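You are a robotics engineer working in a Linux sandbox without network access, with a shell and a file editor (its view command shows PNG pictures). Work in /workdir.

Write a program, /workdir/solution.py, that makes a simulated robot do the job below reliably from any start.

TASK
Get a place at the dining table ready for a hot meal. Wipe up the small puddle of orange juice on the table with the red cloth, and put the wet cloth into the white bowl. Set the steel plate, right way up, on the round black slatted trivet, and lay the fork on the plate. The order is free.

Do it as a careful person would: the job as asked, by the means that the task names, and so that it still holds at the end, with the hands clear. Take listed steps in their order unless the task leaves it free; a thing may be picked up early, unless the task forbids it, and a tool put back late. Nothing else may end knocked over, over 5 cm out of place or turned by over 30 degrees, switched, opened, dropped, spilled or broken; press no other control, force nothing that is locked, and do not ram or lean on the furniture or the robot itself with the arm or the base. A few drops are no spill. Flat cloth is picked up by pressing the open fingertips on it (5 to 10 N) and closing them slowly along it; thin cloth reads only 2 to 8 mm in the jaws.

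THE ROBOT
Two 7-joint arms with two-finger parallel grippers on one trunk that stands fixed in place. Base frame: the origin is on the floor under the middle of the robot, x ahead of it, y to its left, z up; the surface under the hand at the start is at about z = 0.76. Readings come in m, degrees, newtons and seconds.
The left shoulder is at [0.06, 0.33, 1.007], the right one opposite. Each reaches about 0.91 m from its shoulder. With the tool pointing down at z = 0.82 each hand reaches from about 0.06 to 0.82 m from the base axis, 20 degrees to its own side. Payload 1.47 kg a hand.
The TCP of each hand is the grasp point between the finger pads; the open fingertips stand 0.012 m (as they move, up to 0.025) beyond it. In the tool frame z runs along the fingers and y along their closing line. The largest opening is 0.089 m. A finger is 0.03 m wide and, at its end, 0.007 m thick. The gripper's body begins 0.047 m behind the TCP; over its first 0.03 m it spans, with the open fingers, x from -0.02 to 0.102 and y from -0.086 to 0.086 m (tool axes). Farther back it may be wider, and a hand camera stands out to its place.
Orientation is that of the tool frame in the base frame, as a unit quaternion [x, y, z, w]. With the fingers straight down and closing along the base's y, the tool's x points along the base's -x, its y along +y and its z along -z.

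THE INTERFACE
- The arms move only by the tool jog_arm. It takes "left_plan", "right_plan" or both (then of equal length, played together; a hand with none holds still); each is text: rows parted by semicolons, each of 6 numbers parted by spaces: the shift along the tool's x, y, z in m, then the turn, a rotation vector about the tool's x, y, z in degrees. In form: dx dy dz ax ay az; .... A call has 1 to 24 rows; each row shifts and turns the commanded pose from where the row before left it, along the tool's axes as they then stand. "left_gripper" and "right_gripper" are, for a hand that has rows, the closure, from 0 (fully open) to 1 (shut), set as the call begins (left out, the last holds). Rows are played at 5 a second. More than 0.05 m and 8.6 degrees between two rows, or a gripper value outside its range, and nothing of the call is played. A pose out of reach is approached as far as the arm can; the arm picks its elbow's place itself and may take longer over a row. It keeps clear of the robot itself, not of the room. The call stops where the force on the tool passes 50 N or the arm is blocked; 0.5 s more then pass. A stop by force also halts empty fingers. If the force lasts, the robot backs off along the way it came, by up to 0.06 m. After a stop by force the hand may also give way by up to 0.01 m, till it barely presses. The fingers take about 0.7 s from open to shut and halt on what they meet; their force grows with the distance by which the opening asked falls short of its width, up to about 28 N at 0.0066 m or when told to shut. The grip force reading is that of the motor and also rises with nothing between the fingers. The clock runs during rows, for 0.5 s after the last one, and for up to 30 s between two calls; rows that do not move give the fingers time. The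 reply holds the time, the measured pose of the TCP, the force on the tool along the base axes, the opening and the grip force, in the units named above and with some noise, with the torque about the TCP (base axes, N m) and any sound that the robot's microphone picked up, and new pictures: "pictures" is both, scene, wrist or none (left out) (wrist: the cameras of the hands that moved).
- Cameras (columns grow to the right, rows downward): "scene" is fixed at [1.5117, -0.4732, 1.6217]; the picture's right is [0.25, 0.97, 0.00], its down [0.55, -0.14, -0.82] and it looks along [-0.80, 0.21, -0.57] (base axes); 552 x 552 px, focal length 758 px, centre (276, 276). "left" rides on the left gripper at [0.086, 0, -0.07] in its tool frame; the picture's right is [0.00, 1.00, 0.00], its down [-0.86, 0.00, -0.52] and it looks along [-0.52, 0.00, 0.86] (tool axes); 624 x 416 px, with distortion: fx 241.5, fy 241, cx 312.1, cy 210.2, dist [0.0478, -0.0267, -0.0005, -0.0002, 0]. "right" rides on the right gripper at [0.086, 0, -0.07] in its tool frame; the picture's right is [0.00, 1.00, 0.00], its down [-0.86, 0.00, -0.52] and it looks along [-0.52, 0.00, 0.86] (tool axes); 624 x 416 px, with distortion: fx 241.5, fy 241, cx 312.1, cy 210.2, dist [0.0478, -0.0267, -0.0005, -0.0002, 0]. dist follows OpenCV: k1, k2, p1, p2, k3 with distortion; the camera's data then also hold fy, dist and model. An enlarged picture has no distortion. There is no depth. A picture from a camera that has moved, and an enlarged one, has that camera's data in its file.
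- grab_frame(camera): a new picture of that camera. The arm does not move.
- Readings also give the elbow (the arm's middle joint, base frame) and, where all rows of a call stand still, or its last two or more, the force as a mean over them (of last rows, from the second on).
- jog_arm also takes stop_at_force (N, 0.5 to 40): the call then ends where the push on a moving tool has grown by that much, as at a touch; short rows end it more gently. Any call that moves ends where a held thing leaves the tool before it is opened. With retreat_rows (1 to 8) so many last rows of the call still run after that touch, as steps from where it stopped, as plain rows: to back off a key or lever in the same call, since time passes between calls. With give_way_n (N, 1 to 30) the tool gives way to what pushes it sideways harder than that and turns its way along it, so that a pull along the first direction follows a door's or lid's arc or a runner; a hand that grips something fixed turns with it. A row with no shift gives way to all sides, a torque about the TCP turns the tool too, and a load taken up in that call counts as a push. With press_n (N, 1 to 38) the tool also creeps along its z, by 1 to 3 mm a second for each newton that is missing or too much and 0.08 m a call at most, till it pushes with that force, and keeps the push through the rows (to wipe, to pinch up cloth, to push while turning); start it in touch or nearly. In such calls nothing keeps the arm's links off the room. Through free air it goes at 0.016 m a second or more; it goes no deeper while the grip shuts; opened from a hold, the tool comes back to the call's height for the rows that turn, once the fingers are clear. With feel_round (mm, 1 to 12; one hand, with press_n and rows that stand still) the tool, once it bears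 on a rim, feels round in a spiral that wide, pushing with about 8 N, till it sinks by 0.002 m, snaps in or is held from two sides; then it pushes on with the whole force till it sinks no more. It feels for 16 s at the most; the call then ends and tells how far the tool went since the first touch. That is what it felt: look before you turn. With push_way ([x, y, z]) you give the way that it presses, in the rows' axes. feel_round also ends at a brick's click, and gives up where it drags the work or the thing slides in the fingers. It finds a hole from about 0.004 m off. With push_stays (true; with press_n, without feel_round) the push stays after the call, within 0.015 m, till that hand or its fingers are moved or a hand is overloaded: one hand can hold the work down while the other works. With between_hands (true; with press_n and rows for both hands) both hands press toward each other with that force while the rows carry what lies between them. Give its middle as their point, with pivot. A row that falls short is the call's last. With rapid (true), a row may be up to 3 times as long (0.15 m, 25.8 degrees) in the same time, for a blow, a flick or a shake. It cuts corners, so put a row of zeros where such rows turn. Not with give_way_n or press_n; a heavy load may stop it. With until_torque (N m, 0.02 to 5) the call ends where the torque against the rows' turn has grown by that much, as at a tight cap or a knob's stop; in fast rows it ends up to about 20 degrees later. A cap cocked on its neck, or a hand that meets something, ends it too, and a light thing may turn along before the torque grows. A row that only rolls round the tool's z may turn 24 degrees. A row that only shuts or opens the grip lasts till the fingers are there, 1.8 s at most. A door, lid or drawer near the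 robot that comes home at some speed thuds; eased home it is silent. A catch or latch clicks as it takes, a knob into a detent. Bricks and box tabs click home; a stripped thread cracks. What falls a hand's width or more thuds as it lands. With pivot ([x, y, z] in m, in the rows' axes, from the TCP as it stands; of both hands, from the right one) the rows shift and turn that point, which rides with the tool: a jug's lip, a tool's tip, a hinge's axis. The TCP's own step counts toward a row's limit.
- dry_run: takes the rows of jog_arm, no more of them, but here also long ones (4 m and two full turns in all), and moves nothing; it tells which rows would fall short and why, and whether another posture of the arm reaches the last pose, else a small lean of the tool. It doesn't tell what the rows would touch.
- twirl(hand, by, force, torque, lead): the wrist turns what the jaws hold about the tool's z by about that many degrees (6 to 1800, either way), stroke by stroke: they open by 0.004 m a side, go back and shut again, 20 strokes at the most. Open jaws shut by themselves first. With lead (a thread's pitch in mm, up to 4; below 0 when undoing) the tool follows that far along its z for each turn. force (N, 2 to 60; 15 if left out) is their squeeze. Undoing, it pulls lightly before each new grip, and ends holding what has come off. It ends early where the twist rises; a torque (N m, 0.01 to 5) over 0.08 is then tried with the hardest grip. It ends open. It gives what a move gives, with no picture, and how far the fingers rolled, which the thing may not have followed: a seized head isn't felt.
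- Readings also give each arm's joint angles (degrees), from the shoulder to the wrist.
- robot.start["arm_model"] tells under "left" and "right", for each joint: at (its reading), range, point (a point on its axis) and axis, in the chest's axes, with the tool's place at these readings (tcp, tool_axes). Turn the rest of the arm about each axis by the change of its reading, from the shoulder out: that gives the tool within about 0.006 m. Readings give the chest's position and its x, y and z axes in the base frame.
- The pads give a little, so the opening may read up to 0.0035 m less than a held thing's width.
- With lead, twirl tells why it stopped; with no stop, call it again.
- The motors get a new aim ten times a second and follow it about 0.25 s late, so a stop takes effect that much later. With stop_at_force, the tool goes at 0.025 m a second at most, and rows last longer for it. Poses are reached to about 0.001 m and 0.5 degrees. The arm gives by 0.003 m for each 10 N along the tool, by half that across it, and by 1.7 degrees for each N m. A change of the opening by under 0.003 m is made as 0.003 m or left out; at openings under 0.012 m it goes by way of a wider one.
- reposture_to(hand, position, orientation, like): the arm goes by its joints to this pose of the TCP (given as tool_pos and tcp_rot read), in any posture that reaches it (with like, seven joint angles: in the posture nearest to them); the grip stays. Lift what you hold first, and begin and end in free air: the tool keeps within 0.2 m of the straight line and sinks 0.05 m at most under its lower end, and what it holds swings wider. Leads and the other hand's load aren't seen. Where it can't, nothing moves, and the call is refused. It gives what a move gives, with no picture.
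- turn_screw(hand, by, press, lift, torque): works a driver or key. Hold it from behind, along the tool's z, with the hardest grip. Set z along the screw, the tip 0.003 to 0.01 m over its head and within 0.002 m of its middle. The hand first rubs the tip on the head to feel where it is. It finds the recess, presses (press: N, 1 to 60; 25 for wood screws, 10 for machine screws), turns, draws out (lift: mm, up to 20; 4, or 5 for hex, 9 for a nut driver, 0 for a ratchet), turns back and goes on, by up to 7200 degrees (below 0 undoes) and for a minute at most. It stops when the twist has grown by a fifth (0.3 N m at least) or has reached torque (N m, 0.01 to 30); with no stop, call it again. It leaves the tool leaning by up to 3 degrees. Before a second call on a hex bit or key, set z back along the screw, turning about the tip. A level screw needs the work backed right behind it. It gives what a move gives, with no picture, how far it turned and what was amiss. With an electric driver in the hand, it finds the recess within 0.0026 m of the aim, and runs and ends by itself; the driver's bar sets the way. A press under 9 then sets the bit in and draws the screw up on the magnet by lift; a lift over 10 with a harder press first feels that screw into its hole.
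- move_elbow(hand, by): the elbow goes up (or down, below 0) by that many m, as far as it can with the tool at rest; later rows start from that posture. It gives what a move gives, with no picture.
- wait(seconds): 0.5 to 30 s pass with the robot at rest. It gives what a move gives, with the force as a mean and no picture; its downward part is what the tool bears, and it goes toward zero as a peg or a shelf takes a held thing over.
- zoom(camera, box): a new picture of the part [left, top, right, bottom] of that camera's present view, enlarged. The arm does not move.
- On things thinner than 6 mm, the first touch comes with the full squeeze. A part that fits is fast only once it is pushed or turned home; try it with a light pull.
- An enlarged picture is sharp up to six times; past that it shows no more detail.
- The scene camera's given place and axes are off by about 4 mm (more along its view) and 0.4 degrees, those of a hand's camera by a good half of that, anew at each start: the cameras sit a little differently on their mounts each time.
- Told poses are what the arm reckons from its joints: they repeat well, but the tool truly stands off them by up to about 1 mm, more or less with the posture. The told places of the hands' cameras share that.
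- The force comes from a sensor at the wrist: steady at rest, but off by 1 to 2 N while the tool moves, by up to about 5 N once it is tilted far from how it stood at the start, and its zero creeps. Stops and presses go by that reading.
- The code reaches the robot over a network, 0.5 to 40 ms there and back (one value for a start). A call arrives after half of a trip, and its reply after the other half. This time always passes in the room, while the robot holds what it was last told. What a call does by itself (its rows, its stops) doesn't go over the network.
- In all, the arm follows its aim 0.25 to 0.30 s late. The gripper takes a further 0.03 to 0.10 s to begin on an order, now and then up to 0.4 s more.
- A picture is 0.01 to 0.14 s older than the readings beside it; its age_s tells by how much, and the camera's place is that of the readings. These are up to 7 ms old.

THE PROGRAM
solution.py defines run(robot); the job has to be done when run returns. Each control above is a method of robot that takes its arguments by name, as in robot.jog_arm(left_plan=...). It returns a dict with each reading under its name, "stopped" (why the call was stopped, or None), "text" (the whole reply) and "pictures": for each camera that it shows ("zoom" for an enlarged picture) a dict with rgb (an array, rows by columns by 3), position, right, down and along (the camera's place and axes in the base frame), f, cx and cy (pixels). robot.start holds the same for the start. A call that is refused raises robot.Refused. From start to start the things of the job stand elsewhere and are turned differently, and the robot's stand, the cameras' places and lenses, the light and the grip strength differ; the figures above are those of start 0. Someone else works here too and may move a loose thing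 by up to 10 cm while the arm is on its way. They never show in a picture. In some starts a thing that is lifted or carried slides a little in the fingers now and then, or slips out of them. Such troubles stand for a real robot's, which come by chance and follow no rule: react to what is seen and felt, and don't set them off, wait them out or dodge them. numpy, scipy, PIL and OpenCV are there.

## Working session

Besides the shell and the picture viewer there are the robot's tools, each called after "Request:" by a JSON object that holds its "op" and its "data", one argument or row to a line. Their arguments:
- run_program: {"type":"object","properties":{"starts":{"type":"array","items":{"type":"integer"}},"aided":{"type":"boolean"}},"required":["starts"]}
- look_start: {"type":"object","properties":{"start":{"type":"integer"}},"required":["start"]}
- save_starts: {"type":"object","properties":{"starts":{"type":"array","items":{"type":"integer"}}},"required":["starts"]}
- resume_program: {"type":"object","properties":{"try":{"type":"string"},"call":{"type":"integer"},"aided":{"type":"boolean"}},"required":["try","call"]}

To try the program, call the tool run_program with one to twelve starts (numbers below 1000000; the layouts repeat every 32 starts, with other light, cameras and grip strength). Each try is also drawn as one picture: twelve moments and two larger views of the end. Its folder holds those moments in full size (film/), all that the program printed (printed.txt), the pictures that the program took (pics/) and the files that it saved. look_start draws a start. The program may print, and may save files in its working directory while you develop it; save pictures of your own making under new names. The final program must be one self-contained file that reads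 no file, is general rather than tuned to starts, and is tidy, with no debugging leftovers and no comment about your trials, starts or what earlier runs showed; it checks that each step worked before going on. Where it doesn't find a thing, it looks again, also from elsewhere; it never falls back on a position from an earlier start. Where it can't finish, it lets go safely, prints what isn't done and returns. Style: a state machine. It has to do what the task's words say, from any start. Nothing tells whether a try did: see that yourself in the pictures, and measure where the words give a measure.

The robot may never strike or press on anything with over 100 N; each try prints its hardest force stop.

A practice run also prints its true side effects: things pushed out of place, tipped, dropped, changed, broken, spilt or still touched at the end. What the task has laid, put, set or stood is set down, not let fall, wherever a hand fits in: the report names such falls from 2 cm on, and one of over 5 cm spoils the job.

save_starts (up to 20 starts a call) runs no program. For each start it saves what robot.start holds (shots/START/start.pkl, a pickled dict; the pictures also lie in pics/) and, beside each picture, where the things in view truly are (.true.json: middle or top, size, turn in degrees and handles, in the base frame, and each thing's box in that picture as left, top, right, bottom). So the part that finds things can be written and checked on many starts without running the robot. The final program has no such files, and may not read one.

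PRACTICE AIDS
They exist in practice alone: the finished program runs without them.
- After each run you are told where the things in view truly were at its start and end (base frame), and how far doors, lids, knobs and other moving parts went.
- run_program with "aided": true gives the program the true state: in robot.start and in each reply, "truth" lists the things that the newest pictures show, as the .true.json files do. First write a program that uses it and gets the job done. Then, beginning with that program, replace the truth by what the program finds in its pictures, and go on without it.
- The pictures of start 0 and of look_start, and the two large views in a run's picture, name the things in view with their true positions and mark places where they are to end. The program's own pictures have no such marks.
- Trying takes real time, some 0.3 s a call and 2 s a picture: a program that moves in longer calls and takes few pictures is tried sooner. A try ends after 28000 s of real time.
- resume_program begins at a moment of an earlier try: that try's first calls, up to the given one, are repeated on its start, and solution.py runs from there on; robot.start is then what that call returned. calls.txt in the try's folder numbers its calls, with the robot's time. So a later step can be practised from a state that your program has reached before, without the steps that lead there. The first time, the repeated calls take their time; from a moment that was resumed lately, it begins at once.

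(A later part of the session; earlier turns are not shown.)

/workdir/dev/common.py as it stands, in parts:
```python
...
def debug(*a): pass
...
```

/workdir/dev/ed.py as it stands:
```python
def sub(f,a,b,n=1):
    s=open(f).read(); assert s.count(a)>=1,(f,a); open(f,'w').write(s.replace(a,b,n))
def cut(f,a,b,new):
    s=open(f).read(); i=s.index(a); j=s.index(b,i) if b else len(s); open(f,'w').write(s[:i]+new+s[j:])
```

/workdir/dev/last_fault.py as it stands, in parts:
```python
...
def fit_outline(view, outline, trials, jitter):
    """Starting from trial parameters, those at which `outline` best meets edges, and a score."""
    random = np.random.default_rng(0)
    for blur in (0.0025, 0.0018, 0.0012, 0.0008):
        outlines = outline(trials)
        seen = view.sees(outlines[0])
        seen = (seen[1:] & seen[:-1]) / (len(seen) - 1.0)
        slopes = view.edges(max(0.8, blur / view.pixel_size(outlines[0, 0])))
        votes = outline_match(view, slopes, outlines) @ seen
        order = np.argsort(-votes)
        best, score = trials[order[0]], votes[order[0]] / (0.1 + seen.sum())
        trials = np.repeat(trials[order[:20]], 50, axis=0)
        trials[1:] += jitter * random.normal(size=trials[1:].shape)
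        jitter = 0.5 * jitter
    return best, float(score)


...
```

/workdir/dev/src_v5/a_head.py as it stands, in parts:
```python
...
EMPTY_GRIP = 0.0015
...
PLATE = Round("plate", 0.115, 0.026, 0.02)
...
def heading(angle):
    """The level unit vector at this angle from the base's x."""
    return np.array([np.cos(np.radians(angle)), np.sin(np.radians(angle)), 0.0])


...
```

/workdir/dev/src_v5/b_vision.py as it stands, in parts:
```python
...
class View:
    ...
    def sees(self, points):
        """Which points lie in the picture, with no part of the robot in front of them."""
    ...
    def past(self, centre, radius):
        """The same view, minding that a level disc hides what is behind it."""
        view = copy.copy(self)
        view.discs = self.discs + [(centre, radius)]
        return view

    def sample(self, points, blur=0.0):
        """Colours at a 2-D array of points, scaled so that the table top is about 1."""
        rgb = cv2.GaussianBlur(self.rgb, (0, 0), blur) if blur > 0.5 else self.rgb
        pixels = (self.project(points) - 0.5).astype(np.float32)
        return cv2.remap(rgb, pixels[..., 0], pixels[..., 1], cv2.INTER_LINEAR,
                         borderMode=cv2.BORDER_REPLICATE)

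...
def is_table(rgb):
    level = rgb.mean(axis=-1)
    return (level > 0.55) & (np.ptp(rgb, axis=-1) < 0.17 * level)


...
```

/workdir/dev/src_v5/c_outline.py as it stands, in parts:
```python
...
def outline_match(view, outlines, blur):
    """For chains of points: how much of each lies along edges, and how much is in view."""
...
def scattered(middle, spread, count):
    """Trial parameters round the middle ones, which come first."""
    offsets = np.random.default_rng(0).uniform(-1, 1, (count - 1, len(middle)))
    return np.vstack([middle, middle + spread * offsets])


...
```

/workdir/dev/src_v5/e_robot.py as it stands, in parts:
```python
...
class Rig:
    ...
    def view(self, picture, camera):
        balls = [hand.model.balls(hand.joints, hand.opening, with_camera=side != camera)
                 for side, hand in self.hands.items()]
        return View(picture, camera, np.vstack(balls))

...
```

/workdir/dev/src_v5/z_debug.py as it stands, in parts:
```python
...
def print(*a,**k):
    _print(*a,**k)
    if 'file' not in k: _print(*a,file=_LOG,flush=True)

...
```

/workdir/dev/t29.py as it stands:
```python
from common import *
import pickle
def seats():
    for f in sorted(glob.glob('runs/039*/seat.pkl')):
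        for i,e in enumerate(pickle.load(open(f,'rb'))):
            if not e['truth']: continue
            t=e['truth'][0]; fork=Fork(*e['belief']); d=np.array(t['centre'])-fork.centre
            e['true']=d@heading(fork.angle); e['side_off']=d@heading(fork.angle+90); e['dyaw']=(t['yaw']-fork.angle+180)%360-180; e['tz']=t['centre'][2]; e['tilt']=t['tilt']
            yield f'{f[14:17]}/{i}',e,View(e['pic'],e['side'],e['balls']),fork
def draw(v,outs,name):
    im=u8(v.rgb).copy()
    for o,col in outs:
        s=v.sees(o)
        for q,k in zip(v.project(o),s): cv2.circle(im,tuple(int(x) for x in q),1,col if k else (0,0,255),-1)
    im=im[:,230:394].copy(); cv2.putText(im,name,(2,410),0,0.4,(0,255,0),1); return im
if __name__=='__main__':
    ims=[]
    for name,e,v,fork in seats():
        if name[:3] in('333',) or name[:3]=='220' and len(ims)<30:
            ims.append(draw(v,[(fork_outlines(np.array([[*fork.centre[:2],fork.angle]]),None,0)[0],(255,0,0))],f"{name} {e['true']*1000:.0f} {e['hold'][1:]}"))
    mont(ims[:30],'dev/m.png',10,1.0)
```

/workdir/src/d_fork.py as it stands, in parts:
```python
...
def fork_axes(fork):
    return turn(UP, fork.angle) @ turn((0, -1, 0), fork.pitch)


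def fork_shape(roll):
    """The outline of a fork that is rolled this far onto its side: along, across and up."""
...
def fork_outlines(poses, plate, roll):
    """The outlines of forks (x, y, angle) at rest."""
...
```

View /workdir/dev/m.png

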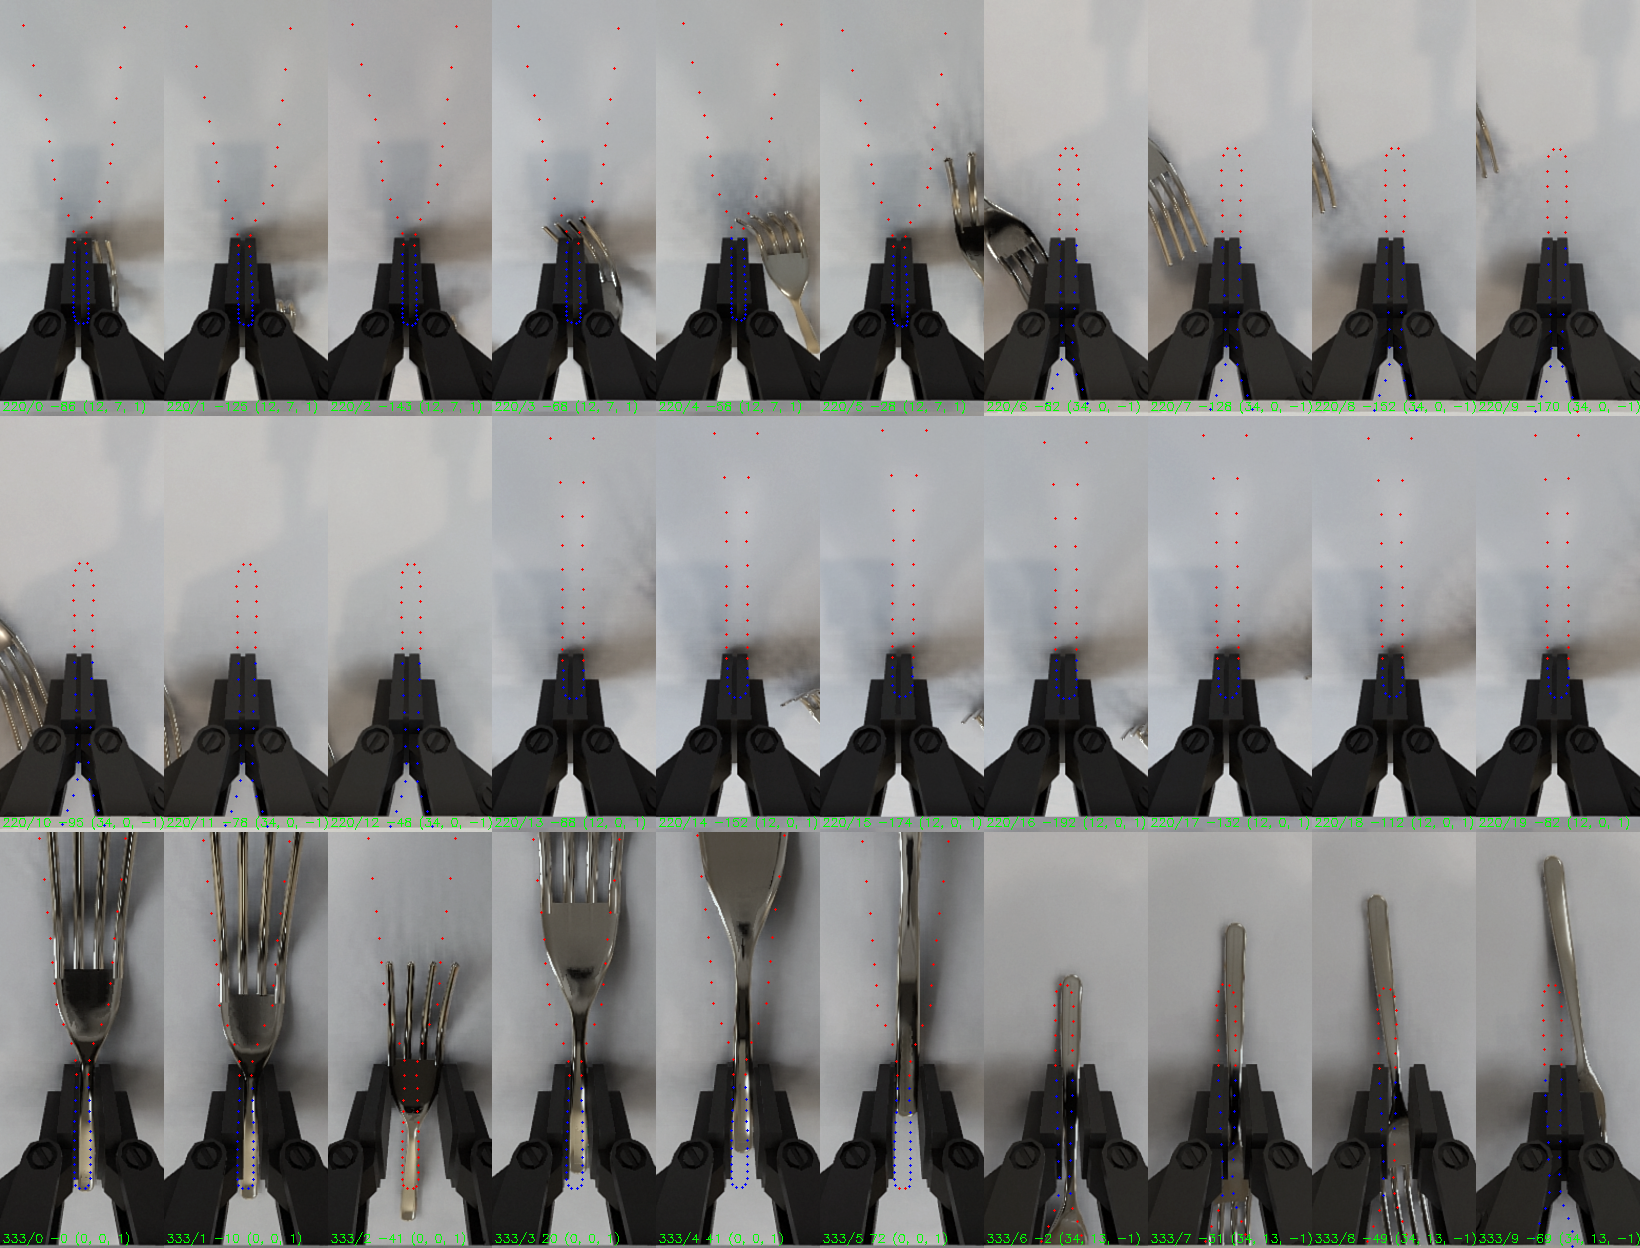

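```bash
cd /workdir && cat > dev/t30.py <<'E'
from t29 import *
def fork_offset(view,fork,plate,blur=0.0015,base=0.3):
    votes={}
    for slide in np.arange(-0.11,0.111,0.005):
        middle=np.r_[(fork.centre+slide*heading(fork.angle))[:2],fork.angle]
        trials=scattered(middle,np.array([0.003,0.003,3]),100)
        match,seen=outline_match(view,fork_outlines(trials,plate,fork.roll),blur)
        votes[slide]=match.max()-base*seen
    s=max(votes,key=votes.get); return s,votes[s]
for name,e,v,fork in seats():
    if not EMPTY_GRIP<e['w']<0.018: continue
    print(name,e['hold'],f"w {e['w']*1000:.1f} true {e['true']*1000:5.0f} side {e['side_off']*1000:3.0f} yaw {e['dyaw']:3.0f} z {e['tz']} tilt {e['tilt']}",*[f'| {s*1000:5.0f} {q:.2f} {"BAD" if abs(s-e["true"])>0.012 else "   "}' for s,q in (fork_offset(v,fork,e['plate'],b,c) for b,c in((0.0015,0.3),(0.001,0.3),(0.001,0.45)))])
E
time python3 dev/t30.py
```

```text
218/0 (-0.008, 0, 0, 1) w 8.4 true     2 side  -0 yaw  -1 z 0.771 tilt 0 |    10 0.21     |    10 0.20     |    -5 0.14    
218/1 (-0.008, 0, 0, 1) w 13.6 true   -20 side   0 yaw   0 z 0.771 tilt 0 |   -30 0.19     |   -35 0.17 BAD |   -35 0.09 BAD
218/3 (-0.008, 0, 0, 1) w 10.0 true    29 side   0 yaw  -0 z 0.771 tilt 0 |    40 0.19     |    20 0.16     |    20 0.10    
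218/4 (-0.008, 0, 0, 1) w 10.8 true    44 side  -1 yaw  -0 z 0.771 tilt 0 |    45 0.18     |    45 0.17     |    30 0.11 BAD
218/5 (-0.008, 0, 0, 1) w 11.6 true    74 side  -1 yaw  -1 z 0.771 tilt 0 |    -5 0.22 BAD |    65 0.19     |    65 0.13    
218/6 (-0.008, -12, 0, -1) w 8.0 true    -7 side  -1 yaw   1 z 0.771 tilt 0 |   -25 0.21 BAD |   -40 0.22 BAD |   -40 0.16 BAD
218/9 (-0.008, -12, 0, -1) w 9.6 true    17 side   0 yaw  -1 z 0.771 tilt 0 |    20 0.18     |    15 0.17     |    25 0.12    
218/10 (-0.008, -12, 0, -1) w 10.8 true    37 side  -0 yaw  -0 z 0.771 tilt 0 |    45 0.12     |    45 0.12     |    45 0.09    
218/11 (-0.008, -12, 0, -1) w 11.6 true    61 side  -1 yaw   0 z 0.771 tilt 0 |   110 0.04 BAD |   110 0.04 BAD |    80 0.01 BAD
218/13 (-0.075, 24, -13, 1) w 7.2 true   -66 side   1 yaw   2 z 0.771 tilt 0 |   -80 0.15 BAD |   -75 0.16     |   -90 0.11 BAD
218/14 (-0.075, 24, -13, 1) w 12.4 true   -83 side   0 yaw  -2 z 0.771 tilt 1 |  -110 0.24 BAD |  -110 0.23 BAD |  -110 0.16 BAD
218/16 (-0.075, 24, -13, 1) w 8.8 true   -40 side  -0 yaw   1 z 0.771 tilt 0 |   -60 0.14 BAD |   -75 0.12 BAD |   -80 0.06 BAD
320/0 (-0.008, 0, -7, 1) w 8.8 true     3 side   2 yaw   0 z 0.771 tilt 0 |     0 0.22     |     0 0.23     |     0 0.17    
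320/1 (-0.008, 0, -7, 1) w 8.8 true   -11 side   1 yaw   0 z 0.771 tilt 2 |   -15 0.20     |   -15 0.22     |   -15 0.17    
320/2 (-0.008, 0, -7, 1) w 4.1 true   -39 side   6 yaw -14 z 0.772 tilt 85 |   -55 0.03 BAD |   -50 0.01     |   -50 -0.03    
320/7 (-0.008, 0, -13, -1) w 2.7 true   -24 side   5 yaw -12 z 0.77 tilt 89 |   105 0.00 BAD |   105 0.00 BAD |   105 -0.00 BAD
320/8 (-0.008, 0, -13, -1) w 4.1 true   -42 side   7 yaw -15 z 0.772 tilt 78 |  -110 0.02 BAD |    85 0.01 BAD |    85 -0.01 BAD
326/0 (-0.008, 0, -7, -1) w 8.4 true     1 side   1 yaw   0 z 0.771 tilt 0 |     0 0.22     |     0 0.19     |     0 0.13    
326/1 (-0.008, 0, -7, -1) w 8.1 true   -10 side   1 yaw   1 z 0.771 tilt 0 |   -15 0.22     |   -40 0.21 BAD |   -45 0.15 BAD
326/3 (-0.008, 0, -7, -1) w 9.9 true    24 side   1 yaw   0 z 0.771 tilt 0 |    20 0.16     |     5 0.13 BAD |    20 0.07    
326/4 (-0.008, 0, -7, -1) w 10.5 true    42 side   1 yaw   2 z 0.771 tilt 1 |    40 0.12     |    40 0.11     |    40 0.06    
333/0 (-0.008, 0, 0, 1) w 8.4 true    -0 side  -1 yaw   0 z 0.771 tilt 0 |   -10 0.16     |     0 0.17     |     0 0.11    
333/1 (-0.008, 0, 0, 1) w 7.7 true   -10 side  -1 yaw  -0 z 0.771 tilt 0 |     0 0.12     |    75 0.13 BAD |    75 0.07 BAD
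333/3 (-0.008, 0, 0, 1) w 9.7 true    20 side  -0 yaw   1 z 0.771 tilt 0 |    25 0.14     |    15 0.13     |    20 0.08    
333/4 (-0.008, 0, 0, 1) w 10.8 true    41 side   0 yaw   1 z 0.771 tilt 0 |    40 0.18     |    40 0.20     |    40 0.13    
333/5 (-0.008, 0, 0, 1) w 11.7 true    72 side   1 yaw   1 z 0.771 tilt 0 |    70 0.19     |    75 0.19     |    75 0.12    
333/6 (-0.04, 34, 13, -1) w 8.8 true    -2 side  -1 yaw  -2 z 0.771 tilt 0 |     0 0.15     |     0 0.14     |     0 0.08    
333/7 (-0.04, 34, 13, -1) w 7.3 true   -31 side  -1 yaw  -1 z 0.771 tilt 0 |   -35 0.20     |   -35 0.17     |   -35 0.11    
333/8 (-0.04, 34, 13, -1) w 10.8 true   -49 side  -0 yaw   5 z 0.771 tilt 0 |   -55 0.21     |   -55 0.18     |   -55 0.10    
333/10 (-0.04, 34, 13, -1) w 8.4 true    -9 side   0 yaw  -1 z 0.771 tilt 0 |   -15 0.16     |   -10 0.16     |   -10 0.11    
333/11 (-0.04, 34, 13, -1) w 9.2 true     5 side   0 yaw  -3 z 0.771 tilt 0 |     5 0.12     |     5 0.08     |     5 0.03    
333/14 (-0.04, -12, 13, 1) w 8.4 true   -35 side   0 yaw  -1 z 0.771 tilt 0 |   -40 0.17     |   -35 0.17     |   -35 0.10    
333/15 (-0.04, -12, 13, 1) w 7.7 true   -52 side  -0 yaw   1 z 0.771 tilt 1 |   -50 0.20     |   -45 0.19     |   -45 0.11    
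333/17 (-0.04, -12, 13, 1) w 2.4 true   -14 side   5 yaw  -7 z 0.773 tilt 61 |    -5 0.14     |    10 0.11 BAD |    10 0.04 BAD
339/0 (-0.008, 12, 0, -1) w 8.3 true     1 side   1 yaw   0 z 0.771 tilt 0 |    -5 0.16     |   -30 0.14 BAD |   -30 0.08 BAD
339/1 (-0.008, 12, 0, -1) w 15.1 true   -19 side   1 yaw  -0 z 0.772 tilt 0 |   -25 0.19     |   -25 0.18     |   -25 0.10    
339/3 (-0.008, 12, 0, -1) w 9.2 true    22 side   1 yaw   0 z 0.771 tilt 0 |    25 0.10     |    15 0.08     |    25 0.03    
339/4 (-0.008, 12, 0, -1) w 10.0 true    42 side   0 yaw   0 z 0.772 tilt 0 |    45 0.10     |    40 0.09     |    40 0.05    
339/6 (-0.075, 24, -13, 1) w 7.1 true   -68 side   1 yaw   2 z 0.771 tilt 0 |   -65 0.17     |   -55 0.17 BAD |   -55 0.11 BAD
339/7 (-0.075, 24, -13, 1) w 15.1 true   -87 side   1 yaw  -1 z 0.771 tilt 0 |   -95 0.19     |   -90 0.19     |   -90 0.09    
339/8 (-0.075, 24, -13, 1) w 4.1 true  -107 side  -3 yaw -10 z 0.773 tilt 18 |  -110 0.12     |  -110 0.09     |  -110 0.05    
339/9 (-0.075, 24, -13, 1) w 8.3 true   -48 side  -1 yaw   1 z 0.771 tilt 1 |   -95 0.15 BAD |   -55 0.15     |   -55 0.09    
339/10 (-0.075, 24, -13, 1) w 9.2 true   -26 side   1 yaw   2 z 0.771 tilt 0 |   -25 0.20     |   -30 0.18     |   -30 0.12    
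339/12 (-0.04, 12, 0, -1) w 9.5 true     0 side  -0 yaw  -0 z 0.771 tilt 0 |     0 0.07     |     0 0.07     |     0 0.02    
339/13 (-0.04, 12, 0, -1) w 8.3 true   -30 side   1 yaw  -0 z 0.771 tilt 0 |   -30 0.17     |   -30 0.14     |   -30 0.08    
339/14 (-0.04, 12, 0, -1) w 16.0 true   -52 side   1 yaw  -1 z 0.771 tilt 0 |   -60 0.16     |   -60 0.16     |   -80 0.08 BAD
339/16 (-0.04, 12, 0, -1) w 9.2 true    -9 side   1 yaw   0 z 0.771 tilt 0 |   -15 0.11     |   -15 0.09     |   -15 0.04    
339/17 (-0.04, 12, 0, -1) w 10.0 true     9 side   0 yaw   0 z 0.771 tilt 0 |    10 0.07     |     0 0.06     |    60 0.02 BAD
real	0m59.709s
user	0m53.558s
sys	0m5.283s
```

```bash
cd /workdir && cat > dev/t30.py <<'E'
from t29 import *
def fork_offset(view,fork,thr=0.05,cap=0.005,dbg=False):
    axes=fork_axes(fork)
    rows,columns=np.arange(-0.2,0.2,0.002),np.arange(-0.02,0.02,0.0005)
    points=fork.centre+rows[:,None,None]*axes[:,0]+columns[:,None]*axes[:,1]
    edges=np.abs(np.gradient(np.log(view.sample(points,0.8).mean(axis=-1)+0.1),axis=1))>thr
    widths=0.0005*((edges.cumsum(axis=1)>0)&(edges[:,::-1].cumsum(axis=1)>0)[:,::-1]).sum(axis=1)
    seen=view.sees(points).all(axis=1)
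    eye=(view.position-fork.centre)@axes
    along,across,up=(a[24::-1] for a in fork_shape(0))
    gain=eye[2]/(eye[2]-up)
    slides=np.arange(-0.11,0.111,0.0025)
    costs=np.array([np.minimum(np.abs(np.interp(rows,eye[0]+(along+s-eye[0])*gain,2*across*gain+0.002,0,0)-widths),cap)[seen].sum() for s in slides])*0.002*1e6
    if dbg: return widths[seen]
    return slides[costs.argmin()],costs.min(),costs[np.abs(slides)<0.013].min(),seen.sum()
if __name__=='__main__':
  for name,e,v,fork in seats():
    if not EMPTY_GRIP<e['w']<0.018: continue
    print(name,e['hold'],f"w {e['w']*1000:.1f} true {e['true']*1000:4.0f} tilt {e['tilt']}",*[f'| {s*1000:4.0f} {q:3.0f} {q0:3.0f} {"BAD" if abs(s-e["true"])>0.012 else "   "}' for s,q,q0,n in (fork_offset(v,fork,b) for b in(0.03,0.05,0.08))],fork_offset(v,fork)[3])
E
time python3 dev/t30.py
```

```text
218/0 (-0.008, 0, 0, 1) w 8.4 true    2 tilt 0 |  -17 290 294 BAD |    3 135 135     |    3 130 130     59
218/1 (-0.008, 0, 0, 1) w 13.6 true  -20 tilt 0 |  -20 188 238     |  -20 131 163     |  -20 172 201     65
218/3 (-0.008, 0, 0, 1) w 10.0 true   29 tilt 0 |   -5 304 304 BAD |   28 228 337     |   30 233 321     59
218/4 (-0.008, 0, 0, 1) w 10.8 true   44 tilt 0 |   43 301 380     |   43 148 309     |   45 246 322     63
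218/5 (-0.008, 0, 0, 1) w 11.6 true   74 tilt 0 |   78 223 370     |   73 122 375     |   68 214 361     61
218/6 (-0.008, -12, 0, -1) w 8.0 true   -7 tilt 0 |    3 324 324     |   -5 121 121     |  -25 138 148 BAD 44
218/9 (-0.008, -12, 0, -1) w 9.6 true   17 tilt 0 |   20 202 239     |   23  89 135     |   23  57  97     43
218/10 (-0.008, -12, 0, -1) w 10.8 true   37 tilt 0 |   40 113 273     |   43  37 197     |   43  18 185     43
218/11 (-0.008, -12, 0, -1) w 11.6 true   61 tilt 0 |   70  76 300     |   70  53 300     |   70  11 300     42
218/13 (-0.075, 24, -13, 1) w 7.2 true  -66 tilt 0 |  -62 326 450     |  -57 266 439     |  -77 266 430     45
218/14 (-0.075, 24, -13, 1) w 12.4 true  -83 tilt 1 |  -82 295 434     |  -82 222 460     |  -82 239 460     46
218/16 (-0.075, 24, -13, 1) w 8.8 true  -40 tilt 0 |  -72 251 402 BAD |  -50 147 378     |  -47 150 376     45
320/0 (-0.008, 0, -7, 1) w 8.8 true    3 tilt 0 |  -10 178 178 BAD |    0 123 123     |    0 108 108     58
320/1 (-0.008, 0, -7, 1) w 8.8 true  -11 tilt 2 |  -22 192 200     |  -17 121 143     |  -15 103 122     60
320/2 (-0.008, 0, -7, 1) w 4.1 true  -39 tilt 85 |  -70 176 380 BAD |  -70 175 361 BAD |  -70 162 362 BAD 53
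320/7 (-0.008, 0, -13, -1) w 2.7 true  -24 tilt 89 |   65 165 331 BAD |   83 131 370 BAD |   85 105 370 BAD 50
320/8 (-0.008, 0, -13, -1) w 4.1 true  -42 tilt 78 |   55 161 314 BAD |   73 143 320 BAD |   73 114 320 BAD 44
326/0 (-0.008, 0, -7, -1) w 8.4 true    1 tilt 0 |   -2 351 351     |   -2 215 215     |   -2 155 155     51
326/1 (-0.008, 0, -7, -1) w 8.1 true  -10 tilt 0 |  -10 349 349     |  -17 258 267     |  -25 141 169 BAD 52
326/3 (-0.008, 0, -7, -1) w 9.9 true   24 tilt 0 |   15 276 295     |   15 193 214     |   15 151 166     57
326/4 (-0.008, 0, -7, -1) w 10.5 true   42 tilt 1 |   35 251 326     |   38 205 292     |   40 156 235     57
333/0 (-0.008, 0, 0, 1) w 8.4 true   -0 tilt 0 |   -5 352 352     |   -5 259 259     |   -2 240 240     63
333/1 (-0.008, 0, 0, 1) w 7.7 true  -10 tilt 0 |   -7 403 403     |  -15 358 366     |  -15 292 296     61
333/3 (-0.008, 0, 0, 1) w 9.7 true   20 tilt 0 |   20 315 382     |   20 265 345     |   20 275 317     64
333/4 (-0.008, 0, 0, 1) w 10.8 true   41 tilt 0 |   43 301 338     |   43 195 351     |   43 196 348     67
333/5 (-0.008, 0, 0, 1) w 11.7 true   72 tilt 0 |   80 305 372     |   75 266 377     |   73 161 348     68
333/6 (-0.04, 34, 13, -1) w 8.8 true   -2 tilt 0 |    0 267 267     |   -5 218 218     |    3 152 152     67
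333/7 (-0.04, 34, 13, -1) w 7.3 true  -31 tilt 0 |  -35 381 394     |  -35 287 320     |  -27 174 217     67
333/8 (-0.04, 34, 13, -1) w 10.8 true  -49 tilt 0 |  -55 420 473     |  -55 332 427     |   40 292 338 BAD 68
333/10 (-0.04, 34, 13, -1) w 8.4 true   -9 tilt 0 |  -12 285 285     |  -12 239 239     |  -12 164 164     67
333/11 (-0.04, 34, 13, -1) w 9.2 true    5 tilt 0 |    3 202 202     |    3 157 157     |    8 133 133     66
333/14 (-0.04, -12, 13, 1) w 8.4 true  -35 tilt 0 |  -35 284 362     |  -35 215 322     |  -35 177 256     50
333/15 (-0.04, -12, 13, 1) w 7.7 true  -52 tilt 1 |  -55 319 467     |  -55 243 456     |  -52 139 439     52
333/17 (-0.04, -12, 13, 1) w 2.4 true  -14 tilt 61 |  110 342 404 BAD |  110 354 484 BAD |  110 364 494 BAD 51
339/0 (-0.008, 12, 0, -1) w 8.3 true    1 tilt 0 |    0 304 304     |    0 271 271     |  -42 320 328 BAD 52
339/1 (-0.008, 12, 0, -1) w 15.1 true  -19 tilt 0 |  -25 325 442     |  -40 281 419 BAD |  -40 392 500 BAD 60
339/3 (-0.008, 12, 0, -1) w 9.2 true   22 tilt 0 |   20 262 313     |   20 211 256     |   70 180 335 BAD 55
339/4 (-0.008, 12, 0, -1) w 10.0 true   42 tilt 0 |   43 207 358     |   43 107 292     |   43 117 254     55
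339/6 (-0.075, 24, -13, 1) w 7.1 true  -68 tilt 0 |  -62 327 430     |  -77 238 439     |  -75 226 432     44
339/7 (-0.075, 24, -13, 1) w 15.1 true  -87 tilt 0 |  -82 255 405     |  -87 172 430     |  -87 162 421     43
339/8 (-0.075, 24, -13, 1) w 4.1 true -107 tilt 18 | -110 140 480     | -110 155 489     | -110 174 485     49
339/9 (-0.075, 24, -13, 1) w 8.3 true  -48 tilt 1 |  -80 232 440 BAD |  -52 129 364     |  -50 201 367     44
339/10 (-0.075, 24, -13, 1) w 9.2 true  -26 tilt 0 |  -32 291 409     |  -30 114 284     |  -30 160 304     43
339/12 (-0.04, 12, 0, -1) w 9.5 true    0 tilt 0 |    0 231 231     |    0 161 161     |   38 173 228 BAD 54
339/13 (-0.04, 12, 0, -1) w 8.3 true  -30 tilt 0 |  -30 352 372     |  -30 272 332     |  -72 287 394 BAD 55
339/14 (-0.04, 12, 0, -1) w 16.0 true  -52 tilt 0 |  -60 359 512     |  -60 268 547     |  -85 343 431 BAD 60
339/16 (-0.04, 12, 0, -1) w 9.2 true   -9 tilt 0 |  -10 263 263     |  -10 185 185     |   35 227 234 BAD 55
339/17 (-0.04, 12, 0, -1) w 10.0 true    9 tilt 0 |    8 183 183     |    8 115 115     |   10 133 133     54
real	0m3.757s
user	0m3.644s
sys	0m0.130s
```

```bash
cd /workdir && python3 - <<'E'
exec(open('dev/ed.py').read())
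f='src/d_fork.py'
s=open(f).read()
s=s.rstrip('\n')+'''


def fork_lies_elsewhere(view, fork):
    """Whether the widths seen along a fork's line show that it lies farther along that line."""
    axes, cell = fork_axes(fork), 0.0005
    rows, columns = np.arange(-0.2, 0.2, cell), np.arange(-0.02, 0.02, cell)
    points = fork.centre + rows[:, None, None] * axes[:, 0] + columns[:, None] * axes[:, 1]
    rgb = view.sample(points)
    level = ndimage.gaussian_filter(np.log(rgb.mean(axis=-1) + 0.1), (3, 1))
    edges = np.abs(np.gradient(level, axis=1)) > 0.04
    inside = (edges.cumsum(axis=1) > 0) & (edges[:, ::-1].cumsum(axis=1) > 0)[:, ::-1]
    usable = view.sees(points[:, ::8]).all(axis=1) & is_table(rgb[:, [0, -1]]).all(axis=1)
    left, right = np.split(np.column_stack(fork_shape(fork.roll)), 2)
    eye = (view.position - fork.centre) @ axes
    gain = eye[2] / (eye[2] - right[:, 2])
    widths = gain * np.abs(right[:, 1] - left[::-1, 1]) + 0.002

    def misfit(slide):
        expected = np.interp(rows, eye[0] + gain * (right[:, 0] + slide - eye[0]), widths, 0, 0)
        return cell * np.minimum(np.abs(expected - cell * inside.sum(axis=1)), 0.005)[usable].sum()

    near, anywhere = (min(map(misfit, np.arange(-far, far, 0.0025))) for far in (0.015, 0.11))
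    debug("seat", near * 1e6, anywhere * 1e6, usable.sum())
    return near - anywhere > 35e-6
'''
open(f,'w').write(s)
E
cat > dev/t31.py <<'E'
from t29 import *
import common
L=[]
def dbg(*a): L.append(a)
common.debug=dbg
rng=np.random.default_rng(0)
for name,e,v,fork in seats():
    if not EMPTY_GRIP<e['w']<0.018: continue
    r=[]
    for noise,blur in((0,0),(0.03,0),(0.05,0),(0.015,1.2)):
        w=copy.copy(v); w.rgb=((cv2.GaussianBlur(v.rgb,(0,0),blur) if blur else v.rgb)+noise*rng.normal(size=v.rgb.shape)).clip(0).astype(np.float32)
        x=fork_lies_elsewhere(w.past(e['plate'],PLATE.radius),fork); r.append(f'{L[-1][1]-L[-1][2]:4.0f}{"*" if x else " "}')
    L.append((abs(e['true']),f"{name:7} {str(e['hold']):22} true {e['true']*1000:4.0f} tilt {e['tilt']:2} n {L[-4][3]} "+' '.join(r),'row'))
for _,s,_ in sorted(l for l in L if l[-1]=='row'): print(s)
E
python3 dev/t31.py
```

```text
333/0   (-0.008, 0, 0, 1)      true   -0 tilt  0 n 103   23    23    23    24 
339/12  (-0.04, 12, 0, -1)     true    0 tilt  0 n 223   -0    -0     0    -0 
339/0   (-0.008, 12, 0, -1)    true    1 tilt  0 n 226   -0    -0    -0    -0 
326/0   (-0.008, 0, -7, -1)    true    1 tilt  0 n 208   -0    -0    -0    -0 
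333/6   (-0.04, 34, 13, -1)    true   -2 tilt  0 n 264   -0    -0    -0    -0 
218/0   (-0.008, 0, 0, 1)      true    2 tilt  0 n 176   -0    -0     0     0 
320/0   (-0.008, 0, -7, 1)     true    3 tilt  0 n 234    0    -0    -0    -0 
333/11  (-0.04, 34, 13, -1)    true    5 tilt  0 n 263   -0    -0    -0    -0 
218/6   (-0.008, -12, 0, -1)   true   -7 tilt  0 n 173   -0    -0    -0    -0 
339/16  (-0.04, 12, 0, -1)     true   -9 tilt  0 n 223    0     0     0    -0 
339/17  (-0.04, 12, 0, -1)     true    9 tilt  0 n 228   -0    -0     0    -0 
333/10  (-0.04, 34, 13, -1)    true   -9 tilt  0 n 263   -0    -0    -0    -0 
326/1   (-0.008, 0, -7, -1)    true  -10 tilt  0 n 212    3     3     2     2 
333/1   (-0.008, 0, 0, 1)      true  -10 tilt  0 n 84   28    30    18    28 
320/1   (-0.008, 0, -7, 1)     true  -11 tilt  2 n 243    3     3    -0     3 
333/17  (-0.04, -12, 13, 1)    true  -14 tilt 61 n 174   88*   87*   69*   28 
218/9   (-0.008, -12, 0, -1)   true   17 tilt  0 n 170   53*   52*   51*   51*
339/1   (-0.008, 12, 0, -1)    true  -19 tilt  0 n 238   93*   88*   87*   75*
218/1   (-0.008, 0, 0, 1)      true  -20 tilt  0 n 255   17    18    22    26 
333/3   (-0.008, 0, 0, 1)      true   20 tilt  0 n 192   64*   67*   67*   57*
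339/3   (-0.008, 12, 0, -1)    true   22 tilt  0 n 229   57*   58*   56*   64*
320/7   (-0.008, 0, -13, -1)   true  -24 tilt 89 n 119   60*   61*   57*   68*
326/3   (-0.008, 0, -7, -1)    true   24 tilt  0 n 227   20    19    20    13 
339/10  (-0.075, 24, -13, 1)   true  -26 tilt  0 n 174  136*  135*   94*  146*
218/3   (-0.008, 0, 0, 1)      true   29 tilt  0 n 176  111*  111*   81*  110*
339/13  (-0.04, 12, 0, -1)     true  -30 tilt  0 n 222   31    35*   20    29 
333/7   (-0.04, 34, 13, -1)    true  -31 tilt  0 n 264   19    11    11    13 
333/14  (-0.04, -12, 13, 1)    true  -35 tilt  0 n 131   55*   53*   56*   48*
218/10  (-0.008, -12, 0, -1)   true   37 tilt  0 n 172  160*  159*  144*  163*
320/2   (-0.008, 0, -7, 1)     true  -39 tilt 85 n 202  244*  243*  236*  316*
218/16  (-0.075, 24, -13, 1)   true  -40 tilt  0 n 64   90*   89*   72*   88*
333/4   (-0.008, 0, 0, 1)      true   41 tilt  0 n 224  115*  145*  106*  139*
326/4   (-0.008, 0, -7, -1)    true   42 tilt  1 n 232   81*   86*   84*   83*
320/8   (-0.008, 0, -13, -1)   true  -42 tilt 78 n 111    4     3     1    17 
339/4   (-0.008, 12, 0, -1)    true   42 tilt  0 n 229  182*  180*  178*  181*
218/4   (-0.008, 0, 0, 1)      true   44 tilt  0 n 176   57*   62*   42*   51*
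339/9   (-0.075, 24, -13, 1)   true  -48 tilt  1 n 152  160*  154*  102*  154*
333/8   (-0.04, 34, 13, -1)    true  -49 tilt  0 n 270   52*   57*   68*   30 
339/14  (-0.04, 12, 0, -1)     true  -52 tilt  0 n 249  243*  240*  223*  205*
333/15  (-0.04, -12, 13, 1)    true  -52 tilt  1 n 164  135*  137*  129*  143*
218/11  (-0.008, -12, 0, -1)   true   61 tilt  0 n 86   98*   98*   90*   98*
218/13  (-0.075, 24, -13, 1)   true  -66 tilt  0 n 86  157*  141*  118*  147*
339/6   (-0.075, 24, -13, 1)   true  -68 tilt  0 n 176  201*  183*  116*  179*
333/5   (-0.008, 0, 0, 1)      true   72 tilt  0 n 271   76*   76*   76*   59*
218/5   (-0.008, 0, 0, 1)      true   74 tilt  0 n 174  252*  243*  212*  209*
218/14  (-0.075, 24, -13, 1)   true  -83 tilt  1 n 129  213*  217*  201*  210*
339/7   (-0.075, 24, -13, 1)   true  -87 tilt  0 n 137  196*  185*  148*  202*
339/8   (-0.075, 24, -13, 1)   true -107 tilt 18 n 97  227*  219*  187*  230*
```

```bash
cd /workdir && python3 - <<'E'
exec(open('dev/ed.py').read())
f='src/d_fork.py'
sub(f,'''    rgb = view.sample(points)
    level = ndimage.gaussian_filter(np.log(rgb.mean(axis=-1) + 0.1), (3, 1))
    edges = np.abs(np.gradient(level, axis=1)) > 0.04
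''','''    level = ndimage.gaussian_filter(np.log(view.sample(points).mean(axis=-1) + 0.1), (3, 1))
    edges = np.abs(np.gradient(level, axis=1)) > 0.045
''')
sub(f,'''    usable = view.sees(points[:, ::8]).all(axis=1) & is_table(rgb[:, [0, -1]]).all(axis=1)
''','''    seen = view.sees(points[:, ::8]).all(axis=1)
''')
sub(f,'[usable].sum()','[seen].sum()'); sub(f,'usable.sum())\n    return near - anywhere > 35e-6','seen.sum())\n    return near - anywhere > 25e-6')
E
python3 dev/t31.py
```

```text
333/0   (-0.008, 0, 0, 1)      true   -0 tilt  0 n 251    0     0     0     0 
339/12  (-0.04, 12, 0, -1)     true    0 tilt  0 n 223    0     0     0    -0 
339/0   (-0.008, 12, 0, -1)    true    1 tilt  0 n 226   -0    -0    -0    -0 
326/0   (-0.008, 0, -7, -1)    true    1 tilt  0 n 208   -0    -0    -0    -0 
333/6   (-0.04, 34, 13, -1)    true   -2 tilt  0 n 267   -0    -0     0    -0 
218/0   (-0.008, 0, 0, 1)      true    2 tilt  0 n 241    0     0     0    -0 
320/0   (-0.008, 0, -7, 1)     true    3 tilt  0 n 234    0     0     0     0 
333/11  (-0.04, 34, 13, -1)    true    5 tilt  0 n 267   -0    -0    -0    -0 
218/6   (-0.008, -12, 0, -1)   true   -7 tilt  0 n 173   -0    -0    -0    -0 
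339/16  (-0.04, 12, 0, -1)     true   -9 tilt  0 n 223    0     0     0    -0 
339/17  (-0.04, 12, 0, -1)     true    9 tilt  0 n 228   -0    -0    -0    -0 
333/10  (-0.04, 34, 13, -1)    true   -9 tilt  0 n 266   -0    -0    -0     0 
326/1   (-0.008, 0, -7, -1)    true  -10 tilt  0 n 212    3     3     3     2 
333/1   (-0.008, 0, 0, 1)      true  -10 tilt  0 n 254   -0    -0    -0    -0 
320/1   (-0.008, 0, -7, 1)     true  -11 tilt  2 n 243   -0     0    -0     1 
333/17  (-0.04, -12, 13, 1)    true  -14 tilt 61 n 205   83*   84*   84*   31*
218/9   (-0.008, -12, 0, -1)   true   17 tilt  0 n 170   49*   50*   53*   52*
339/1   (-0.008, 12, 0, -1)    true  -19 tilt  0 n 238  101*  101*   99*   70*
218/1   (-0.008, 0, 0, 1)      true  -20 tilt  0 n 272   20    20    20     7 
333/3   (-0.008, 0, 0, 1)      true   20 tilt  0 n 254   75*   77*   76*   67*
339/3   (-0.008, 12, 0, -1)    true   22 tilt  0 n 229   59*   59*   61*   61*
320/7   (-0.008, 0, -13, -1)   true  -24 tilt 89 n 204  236*  236*  234*  252*
326/3   (-0.008, 0, -7, -1)    true   24 tilt  0 n 227   20    20    21    10 
339/10  (-0.075, 24, -13, 1)   true  -26 tilt  0 n 174  135*  136*  149*  127*
218/3   (-0.008, 0, 0, 1)      true   29 tilt  0 n 249  103*  101*  110*   99*
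339/13  (-0.04, 12, 0, -1)     true  -30 tilt  0 n 222   39*   37*   33*   38*
333/7   (-0.04, 34, 13, -1)    true  -31 tilt  0 n 266   15    16    13    18 
333/14  (-0.04, -12, 13, 1)    true  -35 tilt  0 n 211  108*  110*  109*   63*
218/10  (-0.008, -12, 0, -1)   true   37 tilt  0 n 172  165*  163*  166*  169*
320/2   (-0.008, 0, -7, 1)     true  -39 tilt 85 n 215  288*  286*  288*  346*
218/16  (-0.075, 24, -13, 1)   true  -40 tilt  0 n 180  199*  189*  181*  168*
333/4   (-0.008, 0, 0, 1)      true   41 tilt  0 n 263  130*  139*  105*  133*
326/4   (-0.008, 0, -7, -1)    true   42 tilt  1 n 232   90*   90*   87*   79*
320/8   (-0.008, 0, -13, -1)   true  -42 tilt 78 n 207  107*  108*  105*  119*
339/4   (-0.008, 12, 0, -1)    true   42 tilt  0 n 229  186*  184*  183*  171*
218/4   (-0.008, 0, 0, 1)      true   44 tilt  0 n 263  121*  121*  106*  105*
339/9   (-0.075, 24, -13, 1)   true  -48 tilt  1 n 177  185*  184*  190*  175*
333/8   (-0.04, 34, 13, -1)    true  -49 tilt  0 n 272   56*   57*   68*   75*
339/14  (-0.04, 12, 0, -1)     true  -52 tilt  0 n 250  242*  239*  234*  227*
333/15  (-0.04, -12, 13, 1)    true  -52 tilt  1 n 220  196*  189*  176*  211*
218/11  (-0.008, -12, 0, -1)   true   61 tilt  0 n 170  302*  300*  298*  302*
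218/13  (-0.075, 24, -13, 1)   true  -66 tilt  0 n 181  151*  149*  157*  122*
339/6   (-0.075, 24, -13, 1)   true  -68 tilt  0 n 176  196*  196*  194*  182*
333/5   (-0.008, 0, 0, 1)      true   72 tilt  0 n 274   69*   77*   77*   51*
218/5   (-0.008, 0, 0, 1)      true   74 tilt  0 n 260  234*  232*  242*  183*
218/14  (-0.075, 24, -13, 1)   true  -83 tilt  1 n 185  218*  220*  220*  206*
339/7   (-0.075, 24, -13, 1)   true  -87 tilt  0 n 175  252*  255*  255*  263*
339/8   (-0.075, 24, -13, 1)   true -107 tilt 18 n 195  278*  268*  269*  244*
```

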